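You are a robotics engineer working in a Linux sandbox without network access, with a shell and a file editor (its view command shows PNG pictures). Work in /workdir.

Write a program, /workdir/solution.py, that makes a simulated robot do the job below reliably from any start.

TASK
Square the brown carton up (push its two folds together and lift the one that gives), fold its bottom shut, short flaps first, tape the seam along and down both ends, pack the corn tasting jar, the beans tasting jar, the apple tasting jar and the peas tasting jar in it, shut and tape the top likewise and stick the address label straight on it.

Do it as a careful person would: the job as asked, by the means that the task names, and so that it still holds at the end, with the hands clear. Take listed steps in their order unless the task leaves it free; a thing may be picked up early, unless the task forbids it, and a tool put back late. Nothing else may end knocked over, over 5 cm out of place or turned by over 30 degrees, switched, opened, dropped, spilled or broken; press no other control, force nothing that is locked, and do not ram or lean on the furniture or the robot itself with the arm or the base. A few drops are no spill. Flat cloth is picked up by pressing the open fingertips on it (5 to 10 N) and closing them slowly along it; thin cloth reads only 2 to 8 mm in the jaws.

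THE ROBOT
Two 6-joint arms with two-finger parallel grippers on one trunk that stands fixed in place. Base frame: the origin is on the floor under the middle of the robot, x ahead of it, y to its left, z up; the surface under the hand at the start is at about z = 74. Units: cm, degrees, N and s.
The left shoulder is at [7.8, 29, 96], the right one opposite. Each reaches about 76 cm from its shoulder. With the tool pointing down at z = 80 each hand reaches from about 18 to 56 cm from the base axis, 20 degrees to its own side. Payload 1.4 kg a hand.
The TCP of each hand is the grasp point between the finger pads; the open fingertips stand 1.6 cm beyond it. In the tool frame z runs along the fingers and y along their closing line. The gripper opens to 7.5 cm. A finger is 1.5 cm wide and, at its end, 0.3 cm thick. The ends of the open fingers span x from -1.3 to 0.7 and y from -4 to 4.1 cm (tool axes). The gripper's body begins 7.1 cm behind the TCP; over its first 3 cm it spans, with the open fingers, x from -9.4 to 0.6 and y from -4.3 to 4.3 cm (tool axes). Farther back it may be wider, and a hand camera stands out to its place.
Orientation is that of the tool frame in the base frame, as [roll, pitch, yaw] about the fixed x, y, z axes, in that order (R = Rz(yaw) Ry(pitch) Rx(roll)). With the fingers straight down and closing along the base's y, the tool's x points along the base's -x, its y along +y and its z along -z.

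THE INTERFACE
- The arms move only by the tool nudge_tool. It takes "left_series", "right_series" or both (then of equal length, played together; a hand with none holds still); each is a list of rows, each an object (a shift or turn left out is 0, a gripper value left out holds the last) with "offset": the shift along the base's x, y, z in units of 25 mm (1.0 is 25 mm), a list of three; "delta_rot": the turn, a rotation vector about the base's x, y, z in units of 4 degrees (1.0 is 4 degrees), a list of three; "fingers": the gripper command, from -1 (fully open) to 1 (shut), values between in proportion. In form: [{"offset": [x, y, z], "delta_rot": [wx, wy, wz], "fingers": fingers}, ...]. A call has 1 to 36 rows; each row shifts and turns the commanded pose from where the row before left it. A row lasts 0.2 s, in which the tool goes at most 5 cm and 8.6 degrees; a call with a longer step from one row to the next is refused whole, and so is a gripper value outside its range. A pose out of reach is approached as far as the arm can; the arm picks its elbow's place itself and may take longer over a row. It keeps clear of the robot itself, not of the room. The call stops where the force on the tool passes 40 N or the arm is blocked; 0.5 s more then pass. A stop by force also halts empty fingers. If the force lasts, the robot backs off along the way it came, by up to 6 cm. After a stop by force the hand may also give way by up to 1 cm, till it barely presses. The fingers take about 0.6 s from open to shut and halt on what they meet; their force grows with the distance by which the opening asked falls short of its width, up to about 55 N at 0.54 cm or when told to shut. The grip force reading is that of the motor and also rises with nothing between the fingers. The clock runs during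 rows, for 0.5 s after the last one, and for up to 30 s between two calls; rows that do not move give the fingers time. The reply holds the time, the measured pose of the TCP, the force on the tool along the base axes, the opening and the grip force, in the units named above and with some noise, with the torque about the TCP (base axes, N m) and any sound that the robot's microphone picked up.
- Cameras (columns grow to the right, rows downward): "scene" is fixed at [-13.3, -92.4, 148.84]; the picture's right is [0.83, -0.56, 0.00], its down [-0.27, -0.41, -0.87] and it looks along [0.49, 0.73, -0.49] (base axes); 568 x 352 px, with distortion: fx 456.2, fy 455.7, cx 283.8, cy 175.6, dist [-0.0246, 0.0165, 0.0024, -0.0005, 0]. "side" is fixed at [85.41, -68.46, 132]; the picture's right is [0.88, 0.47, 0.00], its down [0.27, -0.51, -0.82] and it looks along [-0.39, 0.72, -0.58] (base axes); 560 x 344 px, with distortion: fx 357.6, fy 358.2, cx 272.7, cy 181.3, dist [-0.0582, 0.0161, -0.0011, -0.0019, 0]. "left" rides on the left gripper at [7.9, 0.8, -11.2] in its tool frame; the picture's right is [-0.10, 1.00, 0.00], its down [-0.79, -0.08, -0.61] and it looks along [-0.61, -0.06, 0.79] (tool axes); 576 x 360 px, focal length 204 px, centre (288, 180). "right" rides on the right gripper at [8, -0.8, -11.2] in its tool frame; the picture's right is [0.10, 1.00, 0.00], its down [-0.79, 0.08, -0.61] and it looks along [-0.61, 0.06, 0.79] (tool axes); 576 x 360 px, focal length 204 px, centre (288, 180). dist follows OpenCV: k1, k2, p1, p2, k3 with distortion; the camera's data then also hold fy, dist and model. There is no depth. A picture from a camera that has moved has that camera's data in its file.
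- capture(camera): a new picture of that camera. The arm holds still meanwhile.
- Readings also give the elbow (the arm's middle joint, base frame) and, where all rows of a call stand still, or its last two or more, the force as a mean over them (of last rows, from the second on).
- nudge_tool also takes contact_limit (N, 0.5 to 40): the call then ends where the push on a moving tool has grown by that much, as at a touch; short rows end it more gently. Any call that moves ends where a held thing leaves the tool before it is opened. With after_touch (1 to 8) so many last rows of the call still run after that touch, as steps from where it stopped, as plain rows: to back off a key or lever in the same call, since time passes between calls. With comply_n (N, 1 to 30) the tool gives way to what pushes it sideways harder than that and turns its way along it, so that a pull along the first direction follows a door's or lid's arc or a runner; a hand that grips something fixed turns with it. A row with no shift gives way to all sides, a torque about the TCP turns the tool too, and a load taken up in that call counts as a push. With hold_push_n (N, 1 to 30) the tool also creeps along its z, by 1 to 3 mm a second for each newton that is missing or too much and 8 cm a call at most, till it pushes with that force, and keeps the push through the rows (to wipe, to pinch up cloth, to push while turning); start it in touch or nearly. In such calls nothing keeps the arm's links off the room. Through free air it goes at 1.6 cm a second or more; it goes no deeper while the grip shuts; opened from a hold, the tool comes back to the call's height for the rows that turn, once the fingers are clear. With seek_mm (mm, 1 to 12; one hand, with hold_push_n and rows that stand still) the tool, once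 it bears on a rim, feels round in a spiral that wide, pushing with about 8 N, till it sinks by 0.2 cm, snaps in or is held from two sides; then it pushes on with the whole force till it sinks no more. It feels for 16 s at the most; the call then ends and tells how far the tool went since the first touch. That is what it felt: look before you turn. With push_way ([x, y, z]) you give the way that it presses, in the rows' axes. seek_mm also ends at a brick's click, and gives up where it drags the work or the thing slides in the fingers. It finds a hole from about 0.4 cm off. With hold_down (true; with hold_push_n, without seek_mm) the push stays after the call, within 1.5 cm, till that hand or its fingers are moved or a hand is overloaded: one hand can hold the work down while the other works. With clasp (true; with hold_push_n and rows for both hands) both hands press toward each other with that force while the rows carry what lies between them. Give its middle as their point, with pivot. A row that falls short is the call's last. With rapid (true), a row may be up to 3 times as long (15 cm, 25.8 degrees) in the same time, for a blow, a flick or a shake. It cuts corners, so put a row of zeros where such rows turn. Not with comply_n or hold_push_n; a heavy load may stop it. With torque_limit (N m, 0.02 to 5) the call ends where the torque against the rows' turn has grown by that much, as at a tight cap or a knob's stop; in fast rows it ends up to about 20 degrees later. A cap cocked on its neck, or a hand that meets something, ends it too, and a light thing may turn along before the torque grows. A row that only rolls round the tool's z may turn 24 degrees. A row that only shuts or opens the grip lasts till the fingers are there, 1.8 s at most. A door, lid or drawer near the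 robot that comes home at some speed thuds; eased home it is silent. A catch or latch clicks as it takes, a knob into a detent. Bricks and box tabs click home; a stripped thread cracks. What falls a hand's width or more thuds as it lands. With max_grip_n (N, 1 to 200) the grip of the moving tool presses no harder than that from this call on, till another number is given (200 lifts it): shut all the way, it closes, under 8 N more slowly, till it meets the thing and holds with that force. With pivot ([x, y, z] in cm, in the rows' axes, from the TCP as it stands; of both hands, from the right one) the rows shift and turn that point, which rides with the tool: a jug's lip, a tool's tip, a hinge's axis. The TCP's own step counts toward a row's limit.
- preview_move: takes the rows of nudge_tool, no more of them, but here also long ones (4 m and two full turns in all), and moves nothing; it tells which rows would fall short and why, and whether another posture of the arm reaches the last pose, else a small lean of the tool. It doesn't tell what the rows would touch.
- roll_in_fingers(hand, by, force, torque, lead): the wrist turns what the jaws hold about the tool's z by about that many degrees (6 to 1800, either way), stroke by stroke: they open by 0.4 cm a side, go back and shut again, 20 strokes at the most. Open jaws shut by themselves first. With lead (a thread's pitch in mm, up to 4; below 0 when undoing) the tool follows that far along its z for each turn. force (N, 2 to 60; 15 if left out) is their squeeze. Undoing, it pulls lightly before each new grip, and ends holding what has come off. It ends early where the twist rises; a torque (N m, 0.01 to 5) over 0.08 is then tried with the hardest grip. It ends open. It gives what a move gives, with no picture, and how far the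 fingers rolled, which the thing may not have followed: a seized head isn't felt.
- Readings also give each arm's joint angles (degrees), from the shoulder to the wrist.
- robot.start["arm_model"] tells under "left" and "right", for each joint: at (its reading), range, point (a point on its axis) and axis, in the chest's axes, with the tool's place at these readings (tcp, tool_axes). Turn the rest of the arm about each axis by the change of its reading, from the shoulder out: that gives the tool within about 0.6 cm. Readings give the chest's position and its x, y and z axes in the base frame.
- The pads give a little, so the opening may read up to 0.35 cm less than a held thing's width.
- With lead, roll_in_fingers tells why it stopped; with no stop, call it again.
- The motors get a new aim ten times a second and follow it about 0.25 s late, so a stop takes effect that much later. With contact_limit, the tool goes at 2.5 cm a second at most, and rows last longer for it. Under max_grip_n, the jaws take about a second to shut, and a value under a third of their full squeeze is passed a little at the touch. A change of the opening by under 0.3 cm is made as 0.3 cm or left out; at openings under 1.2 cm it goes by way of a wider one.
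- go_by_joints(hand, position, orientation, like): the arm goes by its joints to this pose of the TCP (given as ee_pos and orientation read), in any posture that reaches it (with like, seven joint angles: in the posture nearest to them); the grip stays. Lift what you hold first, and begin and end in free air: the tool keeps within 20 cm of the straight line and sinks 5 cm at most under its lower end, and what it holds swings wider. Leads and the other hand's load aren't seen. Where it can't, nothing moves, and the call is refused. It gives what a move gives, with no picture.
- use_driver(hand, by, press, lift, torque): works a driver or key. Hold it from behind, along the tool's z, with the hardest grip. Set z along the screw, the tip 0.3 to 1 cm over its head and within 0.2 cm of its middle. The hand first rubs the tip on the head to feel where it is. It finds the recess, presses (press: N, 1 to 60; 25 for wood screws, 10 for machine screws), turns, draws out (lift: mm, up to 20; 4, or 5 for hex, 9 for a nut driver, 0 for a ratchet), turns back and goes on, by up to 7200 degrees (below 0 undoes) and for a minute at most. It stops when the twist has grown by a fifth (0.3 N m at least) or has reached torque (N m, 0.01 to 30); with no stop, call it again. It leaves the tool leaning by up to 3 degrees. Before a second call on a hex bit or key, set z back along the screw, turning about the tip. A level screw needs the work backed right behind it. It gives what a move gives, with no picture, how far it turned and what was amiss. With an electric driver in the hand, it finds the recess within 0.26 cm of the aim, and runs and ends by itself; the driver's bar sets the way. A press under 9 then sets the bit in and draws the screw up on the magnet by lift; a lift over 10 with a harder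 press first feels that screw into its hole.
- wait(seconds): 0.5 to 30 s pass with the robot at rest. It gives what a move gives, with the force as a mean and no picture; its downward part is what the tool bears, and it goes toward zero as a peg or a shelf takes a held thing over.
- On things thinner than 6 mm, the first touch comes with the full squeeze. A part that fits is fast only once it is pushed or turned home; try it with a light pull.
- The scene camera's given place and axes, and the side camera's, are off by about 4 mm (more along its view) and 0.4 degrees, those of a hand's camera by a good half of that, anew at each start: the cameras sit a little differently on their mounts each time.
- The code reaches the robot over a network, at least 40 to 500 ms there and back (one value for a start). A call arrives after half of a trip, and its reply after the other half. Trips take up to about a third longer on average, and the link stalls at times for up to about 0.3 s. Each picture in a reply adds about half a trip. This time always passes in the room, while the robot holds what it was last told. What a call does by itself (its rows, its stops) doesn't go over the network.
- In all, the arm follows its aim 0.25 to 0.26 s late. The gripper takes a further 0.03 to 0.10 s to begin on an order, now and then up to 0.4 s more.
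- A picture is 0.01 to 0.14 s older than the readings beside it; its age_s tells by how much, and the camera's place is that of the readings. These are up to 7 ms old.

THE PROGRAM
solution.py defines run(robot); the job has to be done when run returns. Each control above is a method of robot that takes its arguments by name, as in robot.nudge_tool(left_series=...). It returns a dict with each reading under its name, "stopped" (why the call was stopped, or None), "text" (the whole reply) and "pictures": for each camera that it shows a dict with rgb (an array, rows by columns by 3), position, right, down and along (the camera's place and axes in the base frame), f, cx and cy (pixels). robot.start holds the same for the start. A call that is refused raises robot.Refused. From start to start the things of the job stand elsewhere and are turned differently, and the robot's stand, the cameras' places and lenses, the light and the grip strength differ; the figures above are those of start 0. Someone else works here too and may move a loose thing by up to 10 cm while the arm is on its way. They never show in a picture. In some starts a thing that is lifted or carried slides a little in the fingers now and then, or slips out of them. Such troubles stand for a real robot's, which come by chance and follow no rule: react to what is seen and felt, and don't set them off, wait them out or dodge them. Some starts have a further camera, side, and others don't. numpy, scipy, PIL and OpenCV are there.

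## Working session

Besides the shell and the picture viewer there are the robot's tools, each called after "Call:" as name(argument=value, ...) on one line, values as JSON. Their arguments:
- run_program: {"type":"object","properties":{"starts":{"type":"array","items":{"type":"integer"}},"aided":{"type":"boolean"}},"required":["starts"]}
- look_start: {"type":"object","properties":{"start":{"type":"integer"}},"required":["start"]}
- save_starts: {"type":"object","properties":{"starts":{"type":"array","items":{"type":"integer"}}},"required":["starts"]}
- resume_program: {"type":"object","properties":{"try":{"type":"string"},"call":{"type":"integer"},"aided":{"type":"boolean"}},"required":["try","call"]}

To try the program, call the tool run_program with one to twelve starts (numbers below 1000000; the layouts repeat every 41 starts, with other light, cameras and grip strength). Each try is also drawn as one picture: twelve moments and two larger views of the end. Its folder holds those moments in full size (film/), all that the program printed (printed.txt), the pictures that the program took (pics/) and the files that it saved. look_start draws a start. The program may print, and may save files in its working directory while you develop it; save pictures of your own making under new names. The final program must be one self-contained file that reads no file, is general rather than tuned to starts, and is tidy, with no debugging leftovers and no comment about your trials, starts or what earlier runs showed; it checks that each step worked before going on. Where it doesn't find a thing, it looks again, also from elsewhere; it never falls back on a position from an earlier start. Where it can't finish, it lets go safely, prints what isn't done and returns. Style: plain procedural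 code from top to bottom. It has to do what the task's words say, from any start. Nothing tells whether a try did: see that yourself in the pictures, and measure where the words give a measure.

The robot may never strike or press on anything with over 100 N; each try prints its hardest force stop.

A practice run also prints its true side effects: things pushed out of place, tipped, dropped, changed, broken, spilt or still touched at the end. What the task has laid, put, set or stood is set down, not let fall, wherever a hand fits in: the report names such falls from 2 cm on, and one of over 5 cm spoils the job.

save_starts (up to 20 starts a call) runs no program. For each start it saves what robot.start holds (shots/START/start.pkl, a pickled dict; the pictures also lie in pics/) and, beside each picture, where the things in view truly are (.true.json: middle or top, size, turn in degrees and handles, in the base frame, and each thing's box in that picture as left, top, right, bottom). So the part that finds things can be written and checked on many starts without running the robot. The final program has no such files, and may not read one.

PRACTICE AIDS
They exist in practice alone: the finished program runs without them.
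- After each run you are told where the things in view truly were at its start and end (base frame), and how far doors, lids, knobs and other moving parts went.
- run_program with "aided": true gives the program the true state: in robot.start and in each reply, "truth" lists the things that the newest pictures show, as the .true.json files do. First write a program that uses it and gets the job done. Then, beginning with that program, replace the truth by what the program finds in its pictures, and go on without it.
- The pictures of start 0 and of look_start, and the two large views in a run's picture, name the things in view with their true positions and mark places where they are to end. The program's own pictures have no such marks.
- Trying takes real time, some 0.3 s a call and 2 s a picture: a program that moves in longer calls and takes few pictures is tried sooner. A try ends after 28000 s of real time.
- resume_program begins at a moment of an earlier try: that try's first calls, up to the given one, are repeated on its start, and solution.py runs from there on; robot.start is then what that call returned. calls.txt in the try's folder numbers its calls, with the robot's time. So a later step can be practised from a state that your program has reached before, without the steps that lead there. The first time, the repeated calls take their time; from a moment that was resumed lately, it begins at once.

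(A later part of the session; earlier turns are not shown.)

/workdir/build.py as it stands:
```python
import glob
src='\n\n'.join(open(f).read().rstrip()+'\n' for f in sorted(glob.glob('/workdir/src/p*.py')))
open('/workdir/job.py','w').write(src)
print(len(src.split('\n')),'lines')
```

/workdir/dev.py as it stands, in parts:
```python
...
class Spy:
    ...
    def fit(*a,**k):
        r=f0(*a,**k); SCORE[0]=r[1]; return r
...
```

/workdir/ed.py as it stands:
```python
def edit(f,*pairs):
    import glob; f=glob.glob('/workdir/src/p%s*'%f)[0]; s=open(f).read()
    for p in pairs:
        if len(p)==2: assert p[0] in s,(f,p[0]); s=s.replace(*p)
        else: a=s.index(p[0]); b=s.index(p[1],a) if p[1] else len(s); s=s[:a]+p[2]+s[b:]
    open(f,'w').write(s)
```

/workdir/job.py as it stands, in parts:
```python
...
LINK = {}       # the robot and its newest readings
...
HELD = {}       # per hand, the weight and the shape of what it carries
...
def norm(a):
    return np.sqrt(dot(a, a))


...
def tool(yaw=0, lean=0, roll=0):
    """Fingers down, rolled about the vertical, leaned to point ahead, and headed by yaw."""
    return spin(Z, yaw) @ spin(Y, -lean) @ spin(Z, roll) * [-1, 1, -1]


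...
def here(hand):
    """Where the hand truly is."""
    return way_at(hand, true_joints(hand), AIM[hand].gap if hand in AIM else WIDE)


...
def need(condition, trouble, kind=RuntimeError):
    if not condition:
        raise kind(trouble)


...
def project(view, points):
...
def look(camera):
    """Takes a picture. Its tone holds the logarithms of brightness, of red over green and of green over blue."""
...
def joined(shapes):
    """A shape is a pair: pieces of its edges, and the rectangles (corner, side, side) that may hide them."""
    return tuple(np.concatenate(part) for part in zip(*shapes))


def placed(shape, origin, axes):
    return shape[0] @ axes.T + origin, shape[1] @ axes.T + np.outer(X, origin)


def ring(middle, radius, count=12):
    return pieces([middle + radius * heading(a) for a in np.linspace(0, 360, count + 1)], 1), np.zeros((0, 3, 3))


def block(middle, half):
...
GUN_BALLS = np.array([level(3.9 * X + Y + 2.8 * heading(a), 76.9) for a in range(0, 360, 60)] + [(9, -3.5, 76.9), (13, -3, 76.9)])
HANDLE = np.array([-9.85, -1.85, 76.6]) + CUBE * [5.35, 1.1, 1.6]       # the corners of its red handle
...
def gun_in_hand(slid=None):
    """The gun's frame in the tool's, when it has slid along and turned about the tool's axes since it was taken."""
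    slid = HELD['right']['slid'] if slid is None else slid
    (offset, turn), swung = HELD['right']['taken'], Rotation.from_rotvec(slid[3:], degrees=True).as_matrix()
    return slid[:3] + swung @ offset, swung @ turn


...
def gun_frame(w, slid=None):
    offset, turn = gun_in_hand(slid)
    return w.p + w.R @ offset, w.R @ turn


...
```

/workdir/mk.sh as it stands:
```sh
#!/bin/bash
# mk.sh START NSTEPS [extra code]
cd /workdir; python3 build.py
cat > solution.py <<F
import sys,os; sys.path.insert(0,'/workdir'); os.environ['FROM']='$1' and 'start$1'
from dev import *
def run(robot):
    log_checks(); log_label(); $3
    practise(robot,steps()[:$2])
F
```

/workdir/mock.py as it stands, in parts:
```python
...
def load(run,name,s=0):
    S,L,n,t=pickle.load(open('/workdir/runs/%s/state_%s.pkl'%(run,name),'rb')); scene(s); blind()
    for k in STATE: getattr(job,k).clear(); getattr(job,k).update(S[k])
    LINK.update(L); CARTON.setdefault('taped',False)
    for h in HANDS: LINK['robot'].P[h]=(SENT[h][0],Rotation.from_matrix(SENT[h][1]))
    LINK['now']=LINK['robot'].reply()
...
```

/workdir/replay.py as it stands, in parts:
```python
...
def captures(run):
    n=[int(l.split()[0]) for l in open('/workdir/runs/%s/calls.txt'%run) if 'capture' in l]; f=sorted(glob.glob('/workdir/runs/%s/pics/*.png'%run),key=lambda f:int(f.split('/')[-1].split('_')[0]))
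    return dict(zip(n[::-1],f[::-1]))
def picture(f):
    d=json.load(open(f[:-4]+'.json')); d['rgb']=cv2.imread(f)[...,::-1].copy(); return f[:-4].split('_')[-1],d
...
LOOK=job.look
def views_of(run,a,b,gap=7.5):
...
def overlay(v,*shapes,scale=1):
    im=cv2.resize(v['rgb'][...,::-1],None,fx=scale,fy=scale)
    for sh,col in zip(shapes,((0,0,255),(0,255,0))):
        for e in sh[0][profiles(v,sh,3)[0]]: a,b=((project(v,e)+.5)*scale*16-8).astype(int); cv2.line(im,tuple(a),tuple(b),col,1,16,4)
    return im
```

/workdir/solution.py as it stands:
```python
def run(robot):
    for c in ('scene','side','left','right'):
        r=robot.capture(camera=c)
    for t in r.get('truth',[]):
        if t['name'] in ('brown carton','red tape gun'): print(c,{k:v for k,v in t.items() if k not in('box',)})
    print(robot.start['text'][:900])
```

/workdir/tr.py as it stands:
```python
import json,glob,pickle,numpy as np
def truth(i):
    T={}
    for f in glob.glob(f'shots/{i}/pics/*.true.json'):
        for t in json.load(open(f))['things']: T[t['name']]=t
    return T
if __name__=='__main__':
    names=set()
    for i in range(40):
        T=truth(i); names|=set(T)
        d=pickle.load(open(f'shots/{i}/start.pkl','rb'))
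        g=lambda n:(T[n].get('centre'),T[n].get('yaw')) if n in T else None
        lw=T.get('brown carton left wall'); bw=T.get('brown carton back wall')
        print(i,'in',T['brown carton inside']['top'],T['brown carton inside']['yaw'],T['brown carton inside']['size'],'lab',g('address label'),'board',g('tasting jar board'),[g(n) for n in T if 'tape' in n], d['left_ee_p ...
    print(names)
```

```bash
cd /workdir; grep -n -B2 -A12 "'gun':" src/p4*.py | head -60; grep -n -A12 "^def load" mock.py | cut -c1-250; cat > tmp/u2.py <<'F'
from replay import *
import re,time
def setup(run,n,pic=None):
    load(run,'found'); v=views_of(run,n,n)[0]
    if pic:
        r2,n2=pic; saved=dict(LINK['now']); C=captures(r2); c,d=picture(C[n2]); c0,d0=picture(captures(run)[n]); d0['rgb']=d['rgb']; LINK['robot'].capture=lambda camera:{'pictures':{c:d0}}; v=LOOK('right')
    R=tool(0,30); HELD['right']={'taken':(-np.array([-6,-1.85,76.1])@R,R.T),'slid':np.zeros(6),'balls':np.zeros((8,4))}
    return v
if __name__=='__main__':
  ims=[]
  for run,n,pic in [('161_start246',595,None),('161_start246',597,None),('161_start246',595,('160_start246',623)),('161_start246',597,('160_start246',625)),('140_start177',706,None),('140_start177',630,None),('155_start232',335,None),('148_start236',653,None)]:
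    view=setup(run,n,pic); now=here('right')
    mask = view['tone'][..., 1] - LINK['wood']['right'][1] > 1
    blobs = cv2.findContours(mask.astype(np.uint8), cv2.RETR_EXTERNAL, cv2.CHAIN_APPROX_SIMPLE)[0]
    red = cv2.convexHull(max(blobs, key=cv2.contourArea)).astype(np.float32)
    def overlap(slid):
        origin, axes = gun_frame(now, slid)
        hull = cv2.convexHull(np.maximum(project(view, origin + HANDLE @ axes.T),0).astype(np.float32))
        common = cv2.intersectConvexConvex(hull, red)[0]
        return common / (cv2.contourArea(hull) + cv2.contourArea(red) - common)
    model=lambda x: placed(KINDS['gun'].shape, *gun_frame(now, x))
    guesses = np.array(list(product(np.arange(-3, 3.1, 0.5), [0], np.arange(-1, 4.1, 0.5), [0], range(-12, 90, 3), [0])))
    g = max(guesses, key=lambda x: overlap(x) - 0.02 * norm(x[:3]))
    print(run,n,pic,'guess',g[::2],'%.2f'%overlap(g)); sh=[]
    for s in (np.zeros(6),g,[0,0,1,0,10,0],[0,0,1.5,0,15,0]):
        x,sc=fit([view],model,s,[0.4,0.1,0.4,0.7,4,0.7]); print('    ',x[::2].round(1),'%.2f'%sc,'ov %.2f'%overlap(x)); sh.append(model(x))
    im=overlay(view,*sh[:2]); cv2.polylines(im,[red.astype(int)],1,(255,0,0)); ims.append(im[:270,170:420])
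  cv2.imwrite('tmp/a.png',cv2.resize(np.vstack([np.hstack(ims[:4]),np.hstack(ims[4:])]),None,fx=1.5,fy=1.5))
F
./py tmp/u2.py
```

```text
80-        joined([block((0, 0, 81.5), (5, 3, 0.01)), block((3.55, 0, 77.6), (5.5, 6, 3.6))]),
81-        [((3.3, 0, 77.7), (5.9, 6, 3.75))]),
82:    'gun': Kind(
83-        78.8, lambda light, red, yellow: np.clip(red - yellow, 0.3, 1.3),
84-        lambda u, v: ((np.hypot(u - 3.9, v - 1) < 3.5) | within(u + 9, v + 1.9, 5.5, 1),
85-                      (np.hypot(u - 3.9, v - 1) < 6.5) | within(u + 9, v + 1.9, 8, 4)), 19, range(-112, 113, 4),
86-        joined([ring((3.7, 0.9, 79.2), 3.82), ring((3.7, 0.9, 79.2), 5.53), block((-8.8, -1.85, 76.3), (6.45, 1, 2))]),
87-        [((3.9, 1, 76.9), (5.3, 5.3, 2.9)), ((11, -3, 76.9), (4.4, 3.3, 2.9)), ((-8, -1.9, 76), (7.4, 1.3, 2.2))]),
88-    'corner': Kind(
89-        TABLE, lambda light, red, yellow: np.clip(red, -0.6, 0),
90-        lambda u, v: (within(u - 20, v + 2, 20, 2) | within(u - 2, v + 30, 2, 30),
91-                      within(u - 18, v, 22, 4) | within(u, v + 28, 4, 32)), 61, range(-14, 15, 2),
92-        (pieces([(40, 0, TABLE), (0, 0, TABLE), (0, -100, TABLE)], [8, 25]), np.zeros((0, 3, 3))), []),
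93-}
94-
--
124-    """Exactly where it lies, and how well its edges agree."""
125-    spread = [0.6, 0.6, 0 if kind == 'jar' else 3]
126:    turns = {'flat carton': (0, 180), 'gun': (-9, 0, 9)}.get(kind, (0,))
127-    place, score = max((fit(views, lambda x: shape_at(kind, x), place + turn * Z, spread, (1, 0.3)) for turn in turns),
128-                       key=lambda result: result[1])
129-    points = shape_at(kind, place)[0].mean(1)
130-    framed = np.any([(sample(v['clear'], project(v, points)) > 0) & (depth(v, points) > 3) for v in views], axis=0)
131-    return place, score * min(1, framed.mean() / 0.75) ** 2
132-
133-
134-def locate(views, kind, middle, reach, taken=(), tries=3):
135-    """The best fitting of the likeliest few places, and its score."""
136-    taken, found = list(taken), []
137-    for _ in range(tries):
138-        taken.append(search(views, kind, middle, reach, taken))
46:def load(run,name,s=0):
47-    S,L,n,t=pickle.load(open('/workdir/runs/%s/state_%s.pkl'%(run,name),'rb')); scene(s); blind()
48-    for k in STATE: getattr(job,k).clear(); getattr(job,k).update(S[k])
49-    LINK.update(L); CARTON.setdefault('taped',False)
50-    for h in HANDS: LINK['robot'].P[h]=(SENT[h][0],Rotation.from_matrix(SENT[h][1]))
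51-    LINK['now']=LINK['robot'].reply()
52-def why(hand,ways,other=None,boxes=None):
53-    w=stack(ways); _,q,sp=commanded(hand,w); A=arm_balls(hand,q,w.gap); out=['spare',sp.round().astype(int),'own %.1f'%A[2].min(),'box %.1f'%(distance(A[0],boxes or others())-A[1]).min(),'q',q[sp.argmin()].round().astype(int)]
54-    if other:
55-        o=stack(other); B=arm_balls(OTHER[hand],commanded(OTHER[hand],o)[1],o.gap); b=between(A,B); k=b.argmin(); f=lambda r:r+1.5*(r>3.5)
56-        D=norm(A[0][k][:,None]-B[0][min(k,len(other)-1)])-f(A[1])[:,None]-f(B[1]); out+=['apart %.1f'%b.min(),k,*np.unravel_index(D.argmin(),D.shape)]
57-    print(hand,*out)
58-def verbose():
161_start246 595 None guess [0.5 0.5 6. ] 0.92
     [-0.2  0.   0.6] 0.53 ov 0.86
     [0.3 0.4 4.2] 0.42 ov 0.92
     [-0.1  0.8 10.7] 0.38 ov 0.65
     [-0.1  1.7 19.6] 0.39 ov 0.46
161_start246 597 None guess [0.5 0.  3. ] 0.87
     [ 0.2 -0.2 -0.3] 0.49 ov 0.89
     [ 0.2 -0.3  0.5] 0.49 ov 0.88
     [-0.1  0.8 10.4] 0.39 ov 0.64
     [ 0.1  1.4 15. ] 0.33 ov 0.57
161_start246 595 ('160_start246', 623) guess [ 1.  1. 15.] 0.89
     [ 0.  -0.   0.4] 0.34 ov 0.81
     [ 1.   0.8 13.2] 0.48 ov 0.85
     [-0.1  1.2  9. ] 0.48 ov 0.71
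     [ 0.3  1.4 13.4] 0.47 ov 0.72
161_start246 597 ('160_start246', 625) guess [ 1.  1. 15.] 0.84
     [-0.6 -0.2  0.5] 0.31 ov 0.69
     [ 1.   0.8 13.1] 0.51 ov 0.82
     [ 0.3  1.5 13.4] 0.48 ov 0.68
     [ 0.3  1.5 13.5] 0.51 ov 0.68
140_start177 706 None guess [2.  3.5 6. ] 0.91
     [ 0.2 -0.  -4.9] 0.28 ov 0.59
     [1.8 3.1 9. ] 0.35 ov 0.92
     [-0.5  0.9 10.6] 0.31 ov 0.36
     [ 0.1  1.7 14.7] 0.35 ov 0.43
140_start177 630 None guess [-0.5  1.5 12. ] 0.90
     [-0.7  0.1  2.4] 0.31 ov 0.70
     [-1.   0.9 10.9] 0.39 ov 0.73
     [-0.3  0.9  9. ] 0.36 ov 0.78
     [-0.1  1.6 20.4] 0.34 ov 0.71Traceback (most recent call last):
  File "/workdir/tmp/u2.py", line 12, in <module>
    view=setup(run,n,pic); now=here('right')
  File "/workdir/tmp/u2.py", line 4, in setup
    load(run,'found'); v=views_of(run,n,n)[0]
    ~~~~^^^^^^^^^^^^^
  File "/workdir/mock.py", line 47, in load
    S,L,n,t=pickle.load(open('/workdir/runs/%s/state_%s.pkl'%(run,name),'rb')); scene(s); blind()
                        ~~~~^^^^^^^^^^^^^^^^^^^^^^^^^^^^^^^^^^^^^^^^^^^^^^^^^
FileNotFoundError: [Errno 2] No such file or directory: '/workdir/runs/155_start232/state_found.pkl'
```

View /workdir/tmp/a.png

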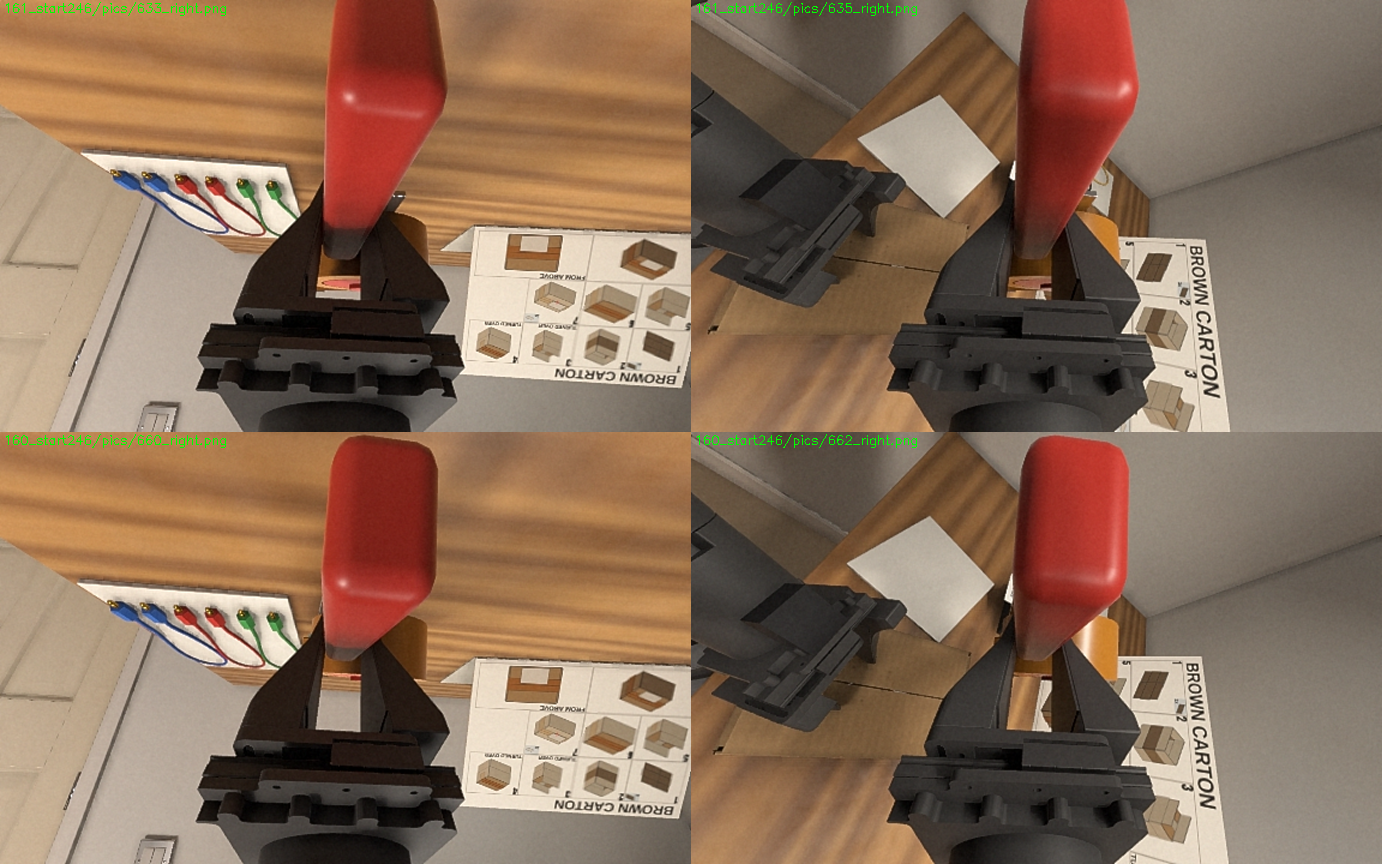

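```bash
cd /workdir; cat > tmp/u3.py <<'F'
from replay import *
import re,time
def setup(run,n):
    load('161_start246','found'); v=views_of(run,n,n)[0]
    R=tool(0,30); HELD['right']={'taken':(-np.array([-6,-1.85,76.1])@R,R.T),'slid':np.zeros(6),'balls':np.zeros((8,4))}
    return v
L=[(f.split('/')[1],int(l.split()[1]),l.strip()) for f in sorted(glob.glob('runs/1[3-6]*_start*/log.txt')) for l in open(f) if l.startswith('inhand')]
k=int(sys.argv[1]); out=[]
for run,n,l in L[k::2]:
  try:
    view=setup(run,n); now=here('right')
    mask = view['tone'][..., 1] - LINK['wood']['right'][1] > 1
    blobs = cv2.findContours(mask.astype(np.uint8), cv2.RETR_EXTERNAL, cv2.CHAIN_APPROX_SIMPLE)[0]
    red = cv2.convexHull(max(blobs, key=cv2.contourArea)).astype(np.float32)
    def overlap(slid):
        origin, axes = gun_frame(now, slid)
        hull = cv2.convexHull(np.maximum(project(view, origin + HANDLE @ axes.T),0).astype(np.float32))
        common = cv2.intersectConvexConvex(hull, red)[0]
        return common / (cv2.contourArea(hull) + cv2.contourArea(red) - common)
    model=lambda x: placed(KINDS['gun'].shape, *gun_frame(now, x))
    guesses = np.array(list(product(np.arange(-3, 3.1, 0.5), [0], np.arange(-1, 4.1, 0.5), [0], range(-12, 90, 3), [0])))
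    g = max(guesses, key=lambda x: overlap(x) - 0.02 * norm(x[:3]))
    r=[]
    for s in (np.zeros(6),g,0.6*g):
        x,sc=fit([view],model,s,[0.4,0.1,0.4,0.7,4,0.7]); r.append((x,sc,overlap(x)))
    out.append((run,n,l,g,overlap(g),r,overlay(view,model(r[0][0]),model(r[1][0]))[:270,170:420]))
  except Exception as e: print(run,n,repr(e))
pickle.dump(out,open('tmp/u3_%d.pkl'%k,'wb'))
F
time (./py tmp/u3.py 0 & ./py tmp/u3.py 1; wait) | tail; cat > tmp/u4.py <<'F'
from replay import *
O=sum((pickle.load(open('tmp/u3_%d.pkl'%k,'rb')) for k in (0,1)),[]); O.sort(key=lambda o:o[:2]); print(len(O)); ims=[]
for run,n,l,g,og,r,im in O:
    b=max(r[:2],key=lambda t:t[1]+0.3*t[2])
    if abs(b[0][4])>5 or norm(b[0][:3])>1.3 or abs(g[4])>11:
        print(run,n,g[::2],'%.2f'%og,*['| %s %.2f %.2f'%(x[::2].round(1),s,o) for x,s,o in r]); im=im.copy(); cv2.putText(im,'%s %d'%(run,n),(2,265),0,.5,(0,255,255)); ims.append(im)
ims=ims[:24]; ims+=[ims[0]*0]*(-len(ims)%6); cv2.imwrite('tmp/a.png',np.vstack([np.hstack(ims[k:k+6]) for k in range(0,len(ims),6)]))
F
./py tmp/u4.py
```

```text
321
135_start161 212 [0.  1.5 6. ] 0.91 | [-0.3  0.6  0.6] 0.42 0.84 | [0.4 1.5 8.9] 0.44 0.86 | [-0.3  0.7  0.8] 0.45 0.84
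135_start161 509 [0.  1.5 9. ] 0.85 | [-0.5  0.5  1.6] 0.37 0.84 | [0.2 1.5 8.9] 0.41 0.86 | [-0.4  0.5  1.5] 0.40 0.84
135_start161 541 [0. 1. 9.] 0.78 | [-0.2  0.3  1.7] 0.43 0.69 | [-0.2  1.  11.3] 0.45 0.70 | [-0.4  0.5  1.3] 0.38 0.80
135_start161 543 [0.  1.5 9. ] 0.86 | [-0.5  0.5  1.6] 0.40 0.84 | [0.2 1.4 8.9] 0.40 0.85 | [-0.4  0.6  1.1] 0.40 0.84
140_start118 615 [-0.5  1.   6. ] 0.92 | [-0.7 -0.   1.1] 0.38 0.85 | [-0.3  1.2  7.2] 0.38 0.91 | [-0.4  0.3  2.8] 0.40 0.85
140_start118 617 [-0.5  1.   6. ] 0.89 | [-0.7  0.   0.5] 0.39 0.82 | [-0.7  0.9  8.5] 0.43 0.74 | [-0.7  0.1  0.6] 0.39 0.83
140_start118 650 [-0.5  1.   6. ] 0.87 | [-0.7  0.   0.9] 0.40 0.84 | [-0.6  0.7  9.2] 0.43 0.79 | [-0.5  0.4  3.1] 0.39 0.86
140_start169 616 [-0.5  1.5  6. ] 0.87 | [-0.3  0.5 -0.4] 0.39 0.70 | [-1.2  1.1  0.4] 0.44 0.80 | [-0.7  0.7  0.6] 0.43 0.81
140_start169 618 [-0.5  1.5  6. ] 0.84 | [-0.1  0.1  1.3] 0.40 0.60 | [-0.6  1.8  8.8] 0.40 0.75 | [-0.7  0.7  0.5] 0.40 0.80
140_start177 630 [-1.  1.  6.] 0.90 | [-0.1 -0.   5.5] 0.32 0.59 | [-1.4  0.7  6.4] 0.42 0.75 | [-0.8  0.6  5.3] 0.40 0.81
140_start177 662 [-0.5  1.  12. ] 0.85 | [-0.3 -0.4  2. ] 0.37 0.58 | [-1.1  0.8 11.7] 0.38 0.72 | [-1.   0.2  4. ] 0.38 0.82
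140_start177 664 [-0.5  1.5 12. ] 0.91 | [-0.1 -0.1  3.8] 0.31 0.57 | [-0.3  1.1 12.2] 0.37 0.85 | [-0.5  1.   9.7] 0.36 0.83
140_start177 706 [2.  3.5 6. ] 0.91 | [ 0.2 -0.  -4.9] 0.28 0.59 | [1.8 3.1 9. ] 0.35 0.93 | [1.6 2.5 5.7] 0.40 0.88
140_start177 709 [2.  3.5 6. ] 0.91 | [ 0.2 -0.  -4.6] 0.26 0.59 | [1.3 3.1 4.9] 0.33 0.88 | [1.6 2.5 5.9] 0.42 0.87
140_start177 711 [2.  3.5 9. ] 0.93 | [ 0.1  0.3 -5.5] 0.24 0.63 | [ 2.   3.1 10.2] 0.37 0.93 | [1.6 2.6 5.7] 0.42 0.88
143_start169 624 [ 0.   2.5 12. ] 0.91 | [-0.3  0.4 -0.1] 0.40 0.68 | [-0.4  2.3 11.5] 0.35 0.78 | [-0.   1.5  8.1] 0.39 0.83
143_start169 626 [-0.5  1.5  6. ] 0.87 | [-0.1 -0.1  2.6] 0.43 0.57 | [-0.6  1.6  9.4] 0.42 0.77 | [-0.7  0.7  0.5] 0.39 0.80
143_start169 657 [-0.5  1.5  6. ] 0.85 | [-0.  -0.1  2.3] 0.37 0.57 | [-0.6  1.6  9.6] 0.40 0.75 | [-0.7  0.7  0.2] 0.40 0.81
143_start169 659 [-0.5  1.5  6. ] 0.90 | [-0.4  0.4  0.7] 0.39 0.72 | [-1.2  1.1  0.9] 0.41 0.80 | [-0.5  0.9  2.6] 0.41 0.83
145_start229 221 [0.  1.5 9. ] 0.85 | [-0.5  0.6  0.6] 0.39 0.83 | [-0.3  1.3  9.4] 0.44 0.78 | [-0.5  0.5  0.6] 0.40 0.83
145_start229 254 [0.  1.5 9. ] 0.89 | [-0.4  0.5  2.6] 0.37 0.81 | [0.1 1.3 9.3] 0.39 0.85 | [-0.5  0.6  2.5] 0.39 0.83
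148_start236 238 [0.  1.5 9. ] 0.88 | [-0.4  0.1  0.8] 0.37 0.80 | [-0.4  1.1  9.5] 0.42 0.76 | [0.3 0.9 8.2] 0.35 0.78
148_start236 274 [0. 1. 9.] 0.84 | [-0.3 -0.   1.6] 0.40 0.75 | [-0.3  1.  10.3] 0.40 0.76 | [-0.2  0.4  2.1] 0.38 0.82
148_start238 290 [0. 1. 9.] 0.87 | [-0.6  0.   1.5] 0.38 0.82 | [-0.1  0.8  8. ] 0.39 0.86 | [-0.   0.8  8. ] 0.39 0.85
155_start232 333 [0. 0. 9.] 0.89 | [ 0.  -0.2  7.7] 0.43 0.84 | [-0.1 -0.1  8. ] 0.52 0.87 | [ 0.  -0.1  7.9] 0.47 0.84
155_start232 335 [0. 0. 9.] 0.90 | [ 0.1 -0.1  8.1] 0.45 0.85 | [ 0.  -0.1  7.9] 0.53 0.86 | [ 0.  -0.1  8. ] 0.52 0.86
real	1m47.190s
user	2m18.754s
sys	0m1.643s
```

View /workdir/tmp/a.png

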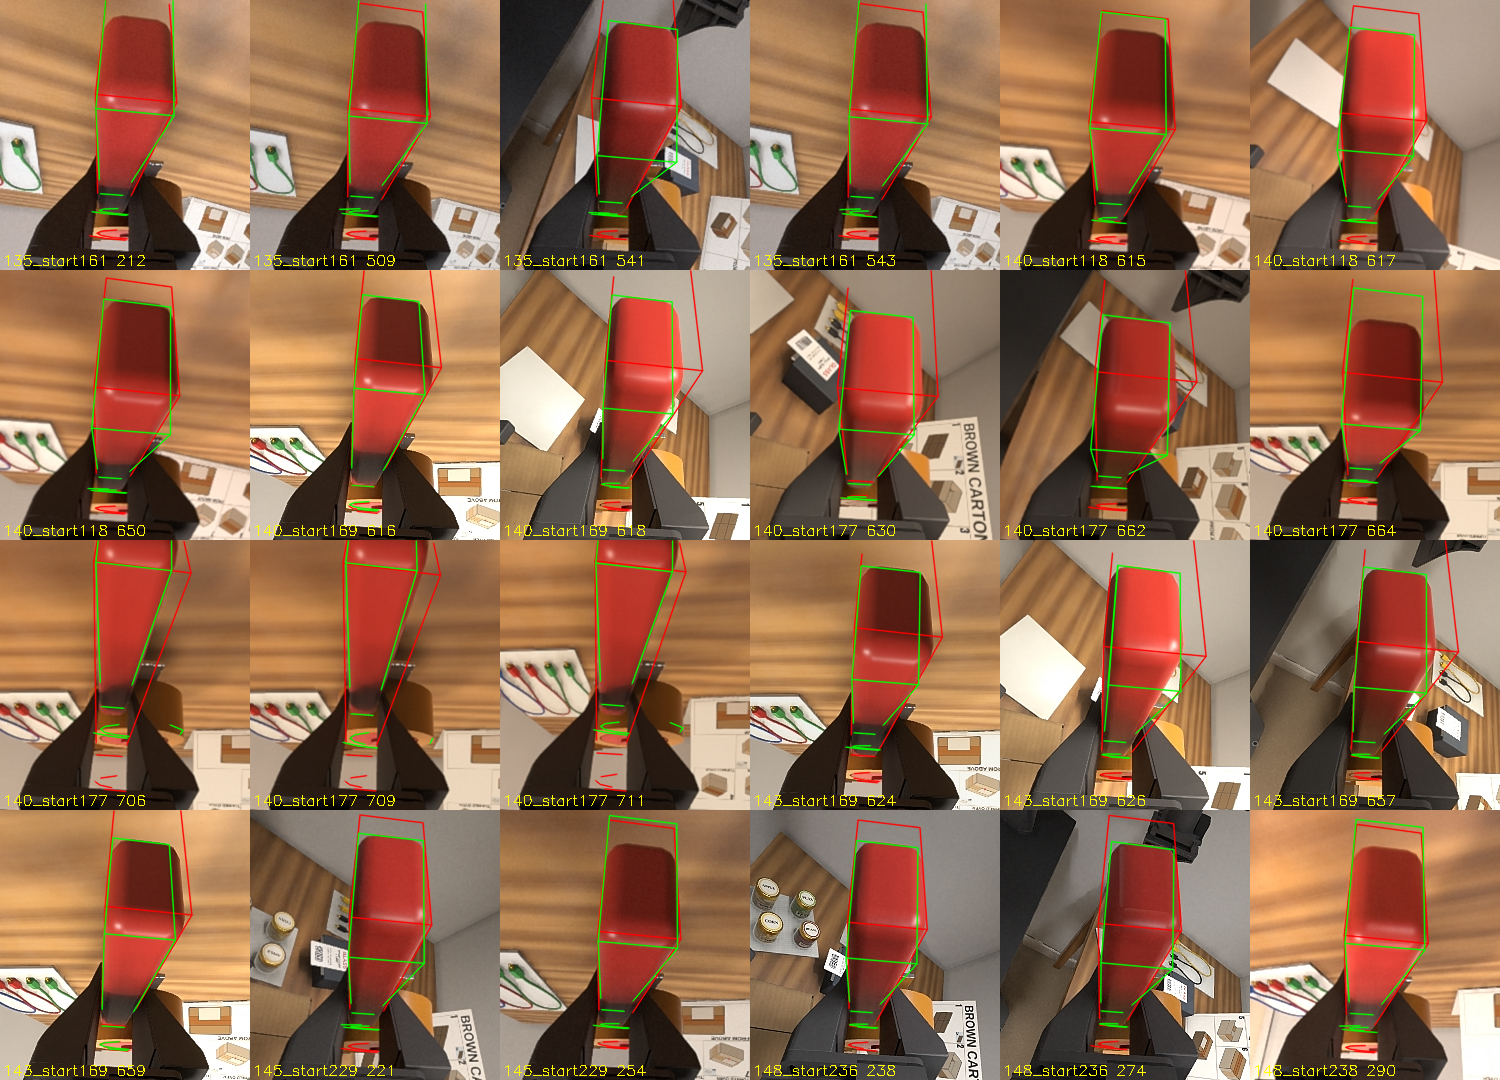

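```bash
cd /workdir; cat > tmp/u3.py <<'F'
from replay import *
import re,time
def setup(run,n,pic=None):
    load('161_start246','found'); v=views_of(run,n,n)[0]
    if pic:
        r2,n2=pic; C=captures(r2); c,d=picture(C[n2]); c0,d0=picture(captures(run)[n]); d0['rgb']=d['rgb']; LINK['robot'].capture=lambda camera:{'pictures':{c:d0}}; v=LOOK('right')
    R=tool(0,30); HELD['right']={'taken':(-np.array([-6,-1.85,76.1])@R,R.T),'slid':np.zeros(6),'balls':np.zeros((8,4))}
    return v
SH=joined([ring((3.7,0.9,79.2),3.82,36),ring((3.7,0.9,79.2),5.53,48),(ring((3.7,0.9,74.4),5.53,48)[0][12:30],np.zeros((0,3,3))),block((-9.85,-1.85,76.6),(5.35,1.05,1.6))])
L=[(f.split('/')[1],int(l.split()[1]),None) for f in sorted(glob.glob('runs/1[3-6]*_start*/log.txt')) for l in open(f) if l.startswith('inhand')]+[('161_start246',595,('160_start246',623)),('161_start246',597,('160_start246',625))]
k=int(sys.argv[1]); out=[]
for run,n,l in L[k::2]:
  try:
    view=setup(run,n,l); now=here('right')
    if l: run,n=l
    mask = view['tone'][..., 1] - LINK['wood']['right'][1] > 1
    blobs = cv2.findContours(mask.astype(np.uint8), cv2.RETR_EXTERNAL, cv2.CHAIN_APPROX_SIMPLE)[0]
    red = cv2.convexHull(max(blobs, key=cv2.contourArea)).astype(np.float32)
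    def overlap(slid):
        origin, axes = gun_frame(now, slid)
        hull = cv2.convexHull(np.maximum(project(view, origin + HANDLE @ axes.T),0).astype(np.float32))
        common = cv2.intersectConvexConvex(hull, red)[0]
        return common / (cv2.contourArea(hull) + cv2.contourArea(red) - common)
    model=lambda x: placed(SH, *gun_frame(now, x))
    guesses = np.array(list(product(np.arange(-3, 3.1, 0.5), [0], np.arange(-1, 4.1, 0.5), [0], range(-12, 90, 3), [0])))
    g = max(guesses, key=lambda x: overlap(x) - 0.02 * norm(x[:3]))
    r=[]
    for s in (np.zeros(6),g,0.6*g):
        x,sc=fit([view],model,s,[0.5,0.1,0.5,0.7,4,0.7]); r.append((x,sc,overlap(x)))
    b=max(r,key=lambda t:t[1]+0.3*t[2])
    out.append((run,n,l,g,overlap(g),r,overlay(view,model(r[0][0]),model(b[0]))[:270,170:420]))
  except Exception as e: print(run,n,repr(e))
pickle.dump(out,open('tmp/u3_%d.pkl'%k,'wb'))
F
(./py tmp/u3.py 0 & ./py tmp/u3.py 1; wait) | tail; sed -i 's/max(r\[:2\]/max(r/' tmp/u4.py; ./py tmp/u4.py
```

```text
323
140_start118 648 [0. 1. 9.] 0.81 | [-0.9 -0.4 -1.6] 0.33 0.79 | [-0.2  0.9  7.9] 0.37 0.88 | [-0.2  0.9  7.9] 0.36 0.88
140_start177 662 [-0.5  1.  12. ] 0.85 | [-0.9 -0.2  2.7] 0.32 0.72 | [-0.7  0.9 10.4] 0.36 0.89 | [-1.2  0.5  4.1] 0.40 0.89
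140_start177 664 [-0.5  1.5 12. ] 0.91 | [-0.3 -0.1  4.1] 0.30 0.61 | [-0.5  1.2 12. ] 0.41 0.93 | [-0.6  1.2 11.9] 0.40 0.93
140_start177 706 [2.  3.5 6. ] 0.91 | [ 0.2  0.2 -5.7] 0.22 0.63 | [1.5 2.7 5.3] 0.38 0.90 | [1.5 2.7 5.3] 0.40 0.90
140_start177 709 [2.  3.5 6. ] 0.91 | [ 0.2  0.2 -5.6] 0.21 0.63 | [1.5 2.7 5.4] 0.37 0.90 | [1.5 2.7 5.4] 0.39 0.90
140_start177 711 [2.  3.5 9. ] 0.93 | [ 0.2  0.2 -5.6] 0.23 0.63 | [1.6 2.8 5.1] 0.38 0.91 | [1.6 2.7 5.3] 0.40 0.90
142_start179 603 [0. 1. 6.] 0.85 | [-0.5  0.2  0.8] 0.43 0.85 | [0.1 1.  8.4] 0.43 0.87 | [-0.5  0.1  0.7] 0.42 0.84
142_start179 637 [0. 1. 9.] 0.89 | [-0.6  0.3  0.9] 0.44 0.90 | [0.  1.  8.9] 0.44 0.91 | [0.  1.  8.9] 0.42 0.91
143_start169 624 [ 0.   2.5 12. ] 0.91 | [-0.8  0.8 -0.1] 0.41 0.85 | [-0.2  1.7  7.9] 0.40 0.90 | [-0.2  1.6  8. ] 0.43 0.89
145_start229 254 [0.  1.5 9. ] 0.89 | [-0.6  0.7  2.4] 0.42 0.87 | [0.  1.5 9.5] 0.43 0.91 | [-0.6  0.7  2.4] 0.42 0.87
155_start232 333 [0. 0. 9.] 0.89 | [-0.1 -0.1  8.3] 0.41 0.89 | [-0.1 -0.1  8.4] 0.46 0.90 | [-0.1 -0.1  8.4] 0.45 0.89
155_start232 335 [0. 0. 9.] 0.90 | [-0.1 -0.   8. ] 0.44 0.91 | [-0.1 -0.   8.2] 0.47 0.91 | [-0.   0.   8.3] 0.48 0.91
160_start246 623 [ 1.  1. 15.] 0.89 | [ 0.2  0.2 11.5] 0.29 0.71 | [ 0.9  1.  15.2] 0.43 0.88 | [ 0.8  0.9 13.9] 0.44 0.89
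160_start246 625 [ 1.  1. 15.] 0.84 | [0.1 0.1 4.6] 0.29 0.81 | [ 1.   1.  13.5] 0.40 0.86 | [ 0.9  1.  13.5] 0.38 0.86
```

View /workdir/tmp/a.png

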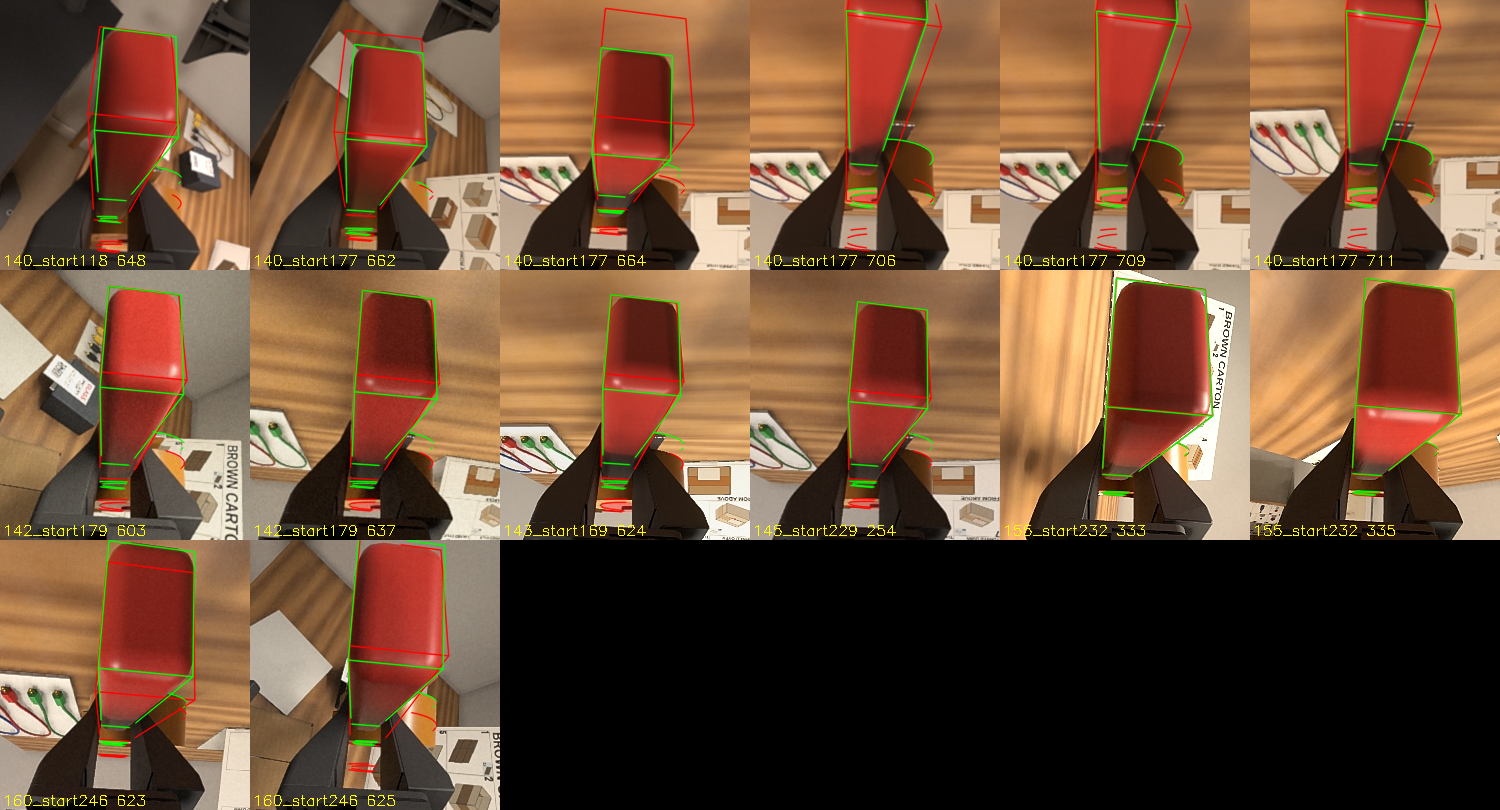

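```bash
cd /workdir; cat > tmp/e1.py <<'F'
from ed import edit
edit(8,("END = 11.05 ","""HELD_GUN = joined([ring((3.7, 0.9, 79.2), 3.82, 36), ring((3.7, 0.9, 79.2), 5.53, 48), block(HANDLE.mean(0), (5.35, 1.05, 1.6)),
                   [part[12:30] for part in ring((3.7, 0.9, 74.4), 5.53, 48)]])         # what the hand's camera sees of it
END = 11.05 """),
('def see_gun():','def gun_grip','''def see_gun():
    """Measures how the gun sits in the fingers, by its edges and its red handle; False if it has slid far."""
    def overlap(slid):
        origin, axes = gun_frame(now, slid)
        hull = cv2.convexHull(np.maximum(project(view, origin + HANDLE @ axes.T), 0).astype(np.float32))
        common = cv2.intersectConvexConvex(hull, red)[0]
        return common / (cv2.contourArea(hull) + cv2.contourArea(red) - common)

    def fitted(guess):
        slid, score = fit([view], lambda x: placed(HELD_GUN, *gun_frame(now, x)), guess, [0.5, 0.1, 0.5, 0.7, 4, 0.7])
        return slid, score + min(overlap(slid), 0.8) - 0.007 * min(abs(slid - held['slid'])[4], 9)

    held, now = HELD.pop('right'), here('right')
    view, HELD['right'] = look('right'), held
    mask = view['tone'][..., 1] - LINK['wood']['right'][1] > 1
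    blobs = cv2.findContours(mask.astype(np.uint8), cv2.RETR_EXTERNAL, cv2.CHAIN_APPROX_SIMPLE)[0]
    need(blobs, 'the tape gun is not seen in the hand')
    red = cv2.convexHull(max(blobs, key=cv2.contourArea)).astype(np.float32)
    guesses = np.array(list(product(np.arange(-3, 3.1, 0.5), [0], np.arange(-1, 4.1, 0.5), [0], range(-12, 90, 3), [0])))
    rough = max(guesses, key=lambda x: overlap(x) - 0.02 * norm(x[:3]))
    slid, _ = max(map(fitted, (held['slid'], rough, 0.6 * rough)), key=lambda result: result[1])
    held['slid'], (offset, turn) = slid, gun_in_hand(slid)
    held['balls'][:, :3] = offset + GUN_BALLS @ turn.T
    return abs(slid[4]) < 7 and norm(slid[:3]) < 1.7


'''))
F
./py tmp/e1.py; python3 build.py; grep -n -A8 "^def gun_grip" job.py | head -12; grep -n -A10 "^def dropped" job.py; grep -n -A22 "^def glance" job.py; cat > tmp/u5.py <<'F'
from replay import *
def setup(run,n,pic=None,slid=np.zeros(6)):
    load('161_start246','found'); v=views_of(run,n,n)[0]
    if pic:
        r2,n2=pic; C=captures(r2); c,d=picture(C[n2]); c0,d0=picture(captures(run)[n]); d0['rgb']=d['rgb']; LINK['robot'].capture=lambda camera:{'pictures':{c:d0}}; v=LOOK('right')
    R=tool(0,30); HELD['right']={'taken':(-np.array([-6,-1.85,76.1])@R,R.T),'slid':slid,'balls':np.zeros((8,4)),'load':0}
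    return v
L=[(f.split('/')[1],int(l.split()[1]),None) for f in sorted(glob.glob('runs/1[3-6]*_start*/log.txt'))[int(sys.argv[1])::2] for l in open(f) if l.startswith('inhand')]+[('161_start246',595,('160_start246',623)),('161_start246',597,('160_start246',625))]
last=None; A=[]
for run,n,l in L:
    v=setup(run,n,l,last[2] if last and last[0]==run and 0<n-last[1]<50 else np.zeros(6)); job.look=lambda c:v
    ok=see_gun(); s=HELD['right']['slid']; last=(run,n,s); A.append(s)
    if not ok: print(run,n,l,s[::2].round(1))
print(np.percentile(A,[2,25,50,75,95],axis=0).round(1))
F
(./py tmp/u5.py 0 & ./py tmp/u5.py 1; wait)
```

```text
2488 lines
1874:def gun_grip():
1875-    """The hand above and at the gun's handle; to pick up a dropped gun it may lean otherwise than for taping."""
1876-    def plan(lean):
1877-        at = way(origin + axes @ [-6, -1.85, 76.1], axes @ tool(0, lean), 4.9)
1878-        return [shifted(at, 9 * Z), at]
1879-
1880-    (origin, axes), leans = frame_of('gun'), range(-10, 51, 10) if 'gun home' in PLACE else [30]
1881-    return plan(*choose('right', plan, product(leans), solids('gun', 'table'), lambda lean: abs(lean - 30) / 60)[0])
1882-
468:def dropped(yaw=0):
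469-    """After a slip: where (x, y, yaw) the thing should have landed, if it was taken with this yaw."""
470-    hand, held = HELD.popitem()
471-    take_as_aim(hand)
472-    p, R = AIM[hand][:2]
473-    return level(p + R @ held['middle'], bearing(R @ held['home'].R.T @ heading(yaw)))
474-
475-
476-def pause(seconds):
477-    count = int(np.ceil(seconds / 30))
478-    for _ in range(count):
1008:def glance(hand, target, far=28, turn=0):
1009-    """A picture of the target from the hand's camera, from a place so far off and turned round it."""
1010-    ahead, now = bearing(target - SHOULDER[hand]) + turn, AIM[hand]
1011-
1012-    def plan(side, slope, roll):
1013-        R = tool(ahead + side, 72 - slope, roll)
1014-        return [way(target - R @ ([7.9, 0, -11.2] + far * spin(Y, -22) @ Z), R, now.gap if hand in HELD else WIDE)]
1015-
1016-    def cost(side, slope, roll):
1017-        return (abs(side) + abs(slope - 55) + abs(roll) / 2) / 100
1018-
1019-    best, _ = choose(hand, plan, product((-40, -20, 0, 20, 40), (30, 42, 55, 68), (-40, 0, 40)), solids(), cost,
1020-                     enough=3, other=[AIM[OTHER[hand]]])
1021-    travel(hand, plan(*best)[0])
1022-    return look(hand)
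1023-
1024-
1025-def look_again(name, hand):
1026-    """Finds a thing anew and returns how far it has moved.
1027-
1028-    If the view from where the hand is leaves doubt, it searches from farther off and checks each find from near by.
1029-    """
1030-    def with_fixed(view):
140_start177 706 None [1.5 2.6 6.4]
140_start177 709 None [1.5 2.6 6.4]
140_start177 711 None [1.6 2.7 5.3]
155_start232 333 None [-0.1 -0.1  8.4]
155_start232 335 None [-0.   0.   8.3]
161_start246 595 ('160_start246', 623) [ 0.8  0.9 13.9]
161_start246 597 ('160_start246', 625) [ 1.   1.  13.5]
[[-0.9 -0.1 -0.2 -0.4 -0.8 -0.4]
 [-0.4 -0.   0.  -0.  -0.1  0.1]
 [-0.2  0.   0.1  0.1  0.3  0.3]
 [-0.1  0.   0.2  0.3  0.8  0.5]
 [ 0.2  0.1  0.7  0.5  4.6  0.9]]
161_start246 595 ('160_start246', 623) [ 0.8  0.9 13.9]
161_start246 597 ('160_start246', 625) [ 1.   1.  13.5]
[[-0.8 -0.1 -0.7 -0.3 -0.6 -0.4]
 [-0.5 -0.  -0.2  0.   0.   0.1]
 [-0.2  0.   0.   0.2  0.4  0.3]
 [ 0.   0.   0.2  0.4  0.8  0.6]
 [ 0.3  0.1  0.8  0.6  2.3  0.8]]
```

```bash
cd /workdir; ./mk.sh "" 6
```

```text
2488 lines
```

Call:
run_program(starts=[248], aided=true)

```text
start 248: the program ran to its end; ended at 564 s after 273 calls; force stops 0; side effects: none; picture: runs/165_start248/film.png
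truly, at the start (base frame, cm): brown carton middle [46.3, -5.1, 74.2], turned -93.0 degrees; corn tasting jar middle [45.8, 28.8, 77.9], turned -170.0 degrees; brown carton inside top [42.3, -4.9, 81.1], turned -93.0 degrees; beans tasting jar middle [36.9, 27.2, 77.9], turned -170.0 degrees; apple tasting jar middle [47.2, 20.3, 77.9], turned -170.0 degrees; peas tasting jar middle [38.4, 18.7, 77.9], turned -170.0 degrees; address label middle [57.9, 15.4, 81.5], turned -86.0 degrees; brown carton left bottom flap middle [38.8, -1.9, 74.8], turned to 0.0 degrees (shut 90.0, open 0.0); brown carton front bottom flap middle [38.3, -4.7, 74.2], turned to 0.0 degrees (shut 90.0, open 0.0); brown carton back bottom flap middle [37.6, -18.1, 75.0], turned to 0.0 degrees (shut 90.0, open 0.0); tasting jar board middle [42.1, 23.8, 74.4], turned -170.0 degrees; brown carton left wall middle [46.5, -2.3, 74.8], turned to 2.0 degrees (shut 90.0, open 0.0); brown carton right bottom flap middle [37.8, -20.9, 74.4], turned to -0.0 degrees (shut 90.0, open 0.0); brown carton back wall middle [45.6, -18.6, 75.0], turned to 178.0 degrees (shut 90.0, open 0.0); brown carton right wall middle [45.4, -21.3, 74.4], turned to 2.0 degrees (shut 90.0, open 0.0); brown carton left top flap middle [54.1, -2.8, 74.8], turned to 0.0 degrees (shut 90.0, open 0.0)
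truly, at the end (base frame, cm): brown carton middle [43.3, -1.8, 85.4], turned -172.0 degrees; corn tasting jar middle [45.8, 28.8, 77.9], turned -170.0 degrees; brown carton inside top [44.3, -8.7, 89.4], turned -172.0 degrees; beans tasting jar middle [36.9, 27.2, 77.9], turned -170.0 degrees; apple tasting jar middle [47.2, 20.3, 77.9], turned -170.0 degrees; peas tasting jar middle [38.4, 18.7, 77.9], turned -170.0 degrees; address label middle [57.9, 15.4, 81.5], turned -86.0 degrees; brown carton right bottom flap middle [38.1, -9.6, 89.6], turned to 90.0 degrees (shut 90.0, open 0.0); brown carton right wall middle [34.7, -10.1, 85.4], turned to 89.8 degrees (shut 90.0, open 0.0); brown carton back bottom flap middle [44.8, -12.2, 89.9], turned to 90.3 degrees (shut 90.0, open 0.0); brown carton front bottom flap middle [43.8, -5.3, 89.9], turned to 90.4 degrees (shut 90.0, open 0.0); brown carton back wall middle [45.3, -15.6, 85.4], turned to 90.2 degrees (shut 90.0, open 0.0); brown carton right top flap middle [34.7, -10.1, 77.8], turned to 0.0 degrees (shut 90.0, open 0.0); brown carton left bottom flap middle [50.5, -7.8, 89.6], turned to 90.0 degrees (shut 90.0, open 0.0); tasting jar board middle [42.1, 23.8, 74.4], turned -170.0 degrees; brown carton back top flap middle [45.3, -15.5, 77.4], turned to 0.6 degrees (shut 90.0, open 0.0)
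truly, parts that move: brown carton left bottom flap turns from 90 (shut) to 0 (open) degrees: 0 at the start, 0 to 105.4 on the way, 90 at the end; brown carton front bottom flap turns from 90 (shut) to 0 (open) degrees: 0 at the start, 0 to 90.4 on the way, 90.4 at the end; brown carton back bottom flap turns from 90 (shut) to 0 (open) degrees: 0 at the start, -11.3 to 90.4 on the way, 90.3 at the end; brown carton left wall turns from 90 (shut) to 0 (open) degrees: 2 at the start, 2 to 135 on the way, 89.8 at the end; brown carton right bottom flap turns from 90 (shut) to 0 (open) degrees: -0 at the start, -0 to 98.6 on the way, 90 at the end; brown carton back wall turns from 90 (shut) to 0 (open) degrees: 178 at the start, 45 to 178 on the way, 90.2 at the end; brown carton right wall turns from 90 (shut) to 0 (open) degrees: 2 at the start, 2 to 135 on the way, 89.8 at the end; brown carton left top flap turns from 90 (shut) to 0 (open) degrees: 0 at the start, 0 to 1.3 on the way, 1.2 at the end
done
```

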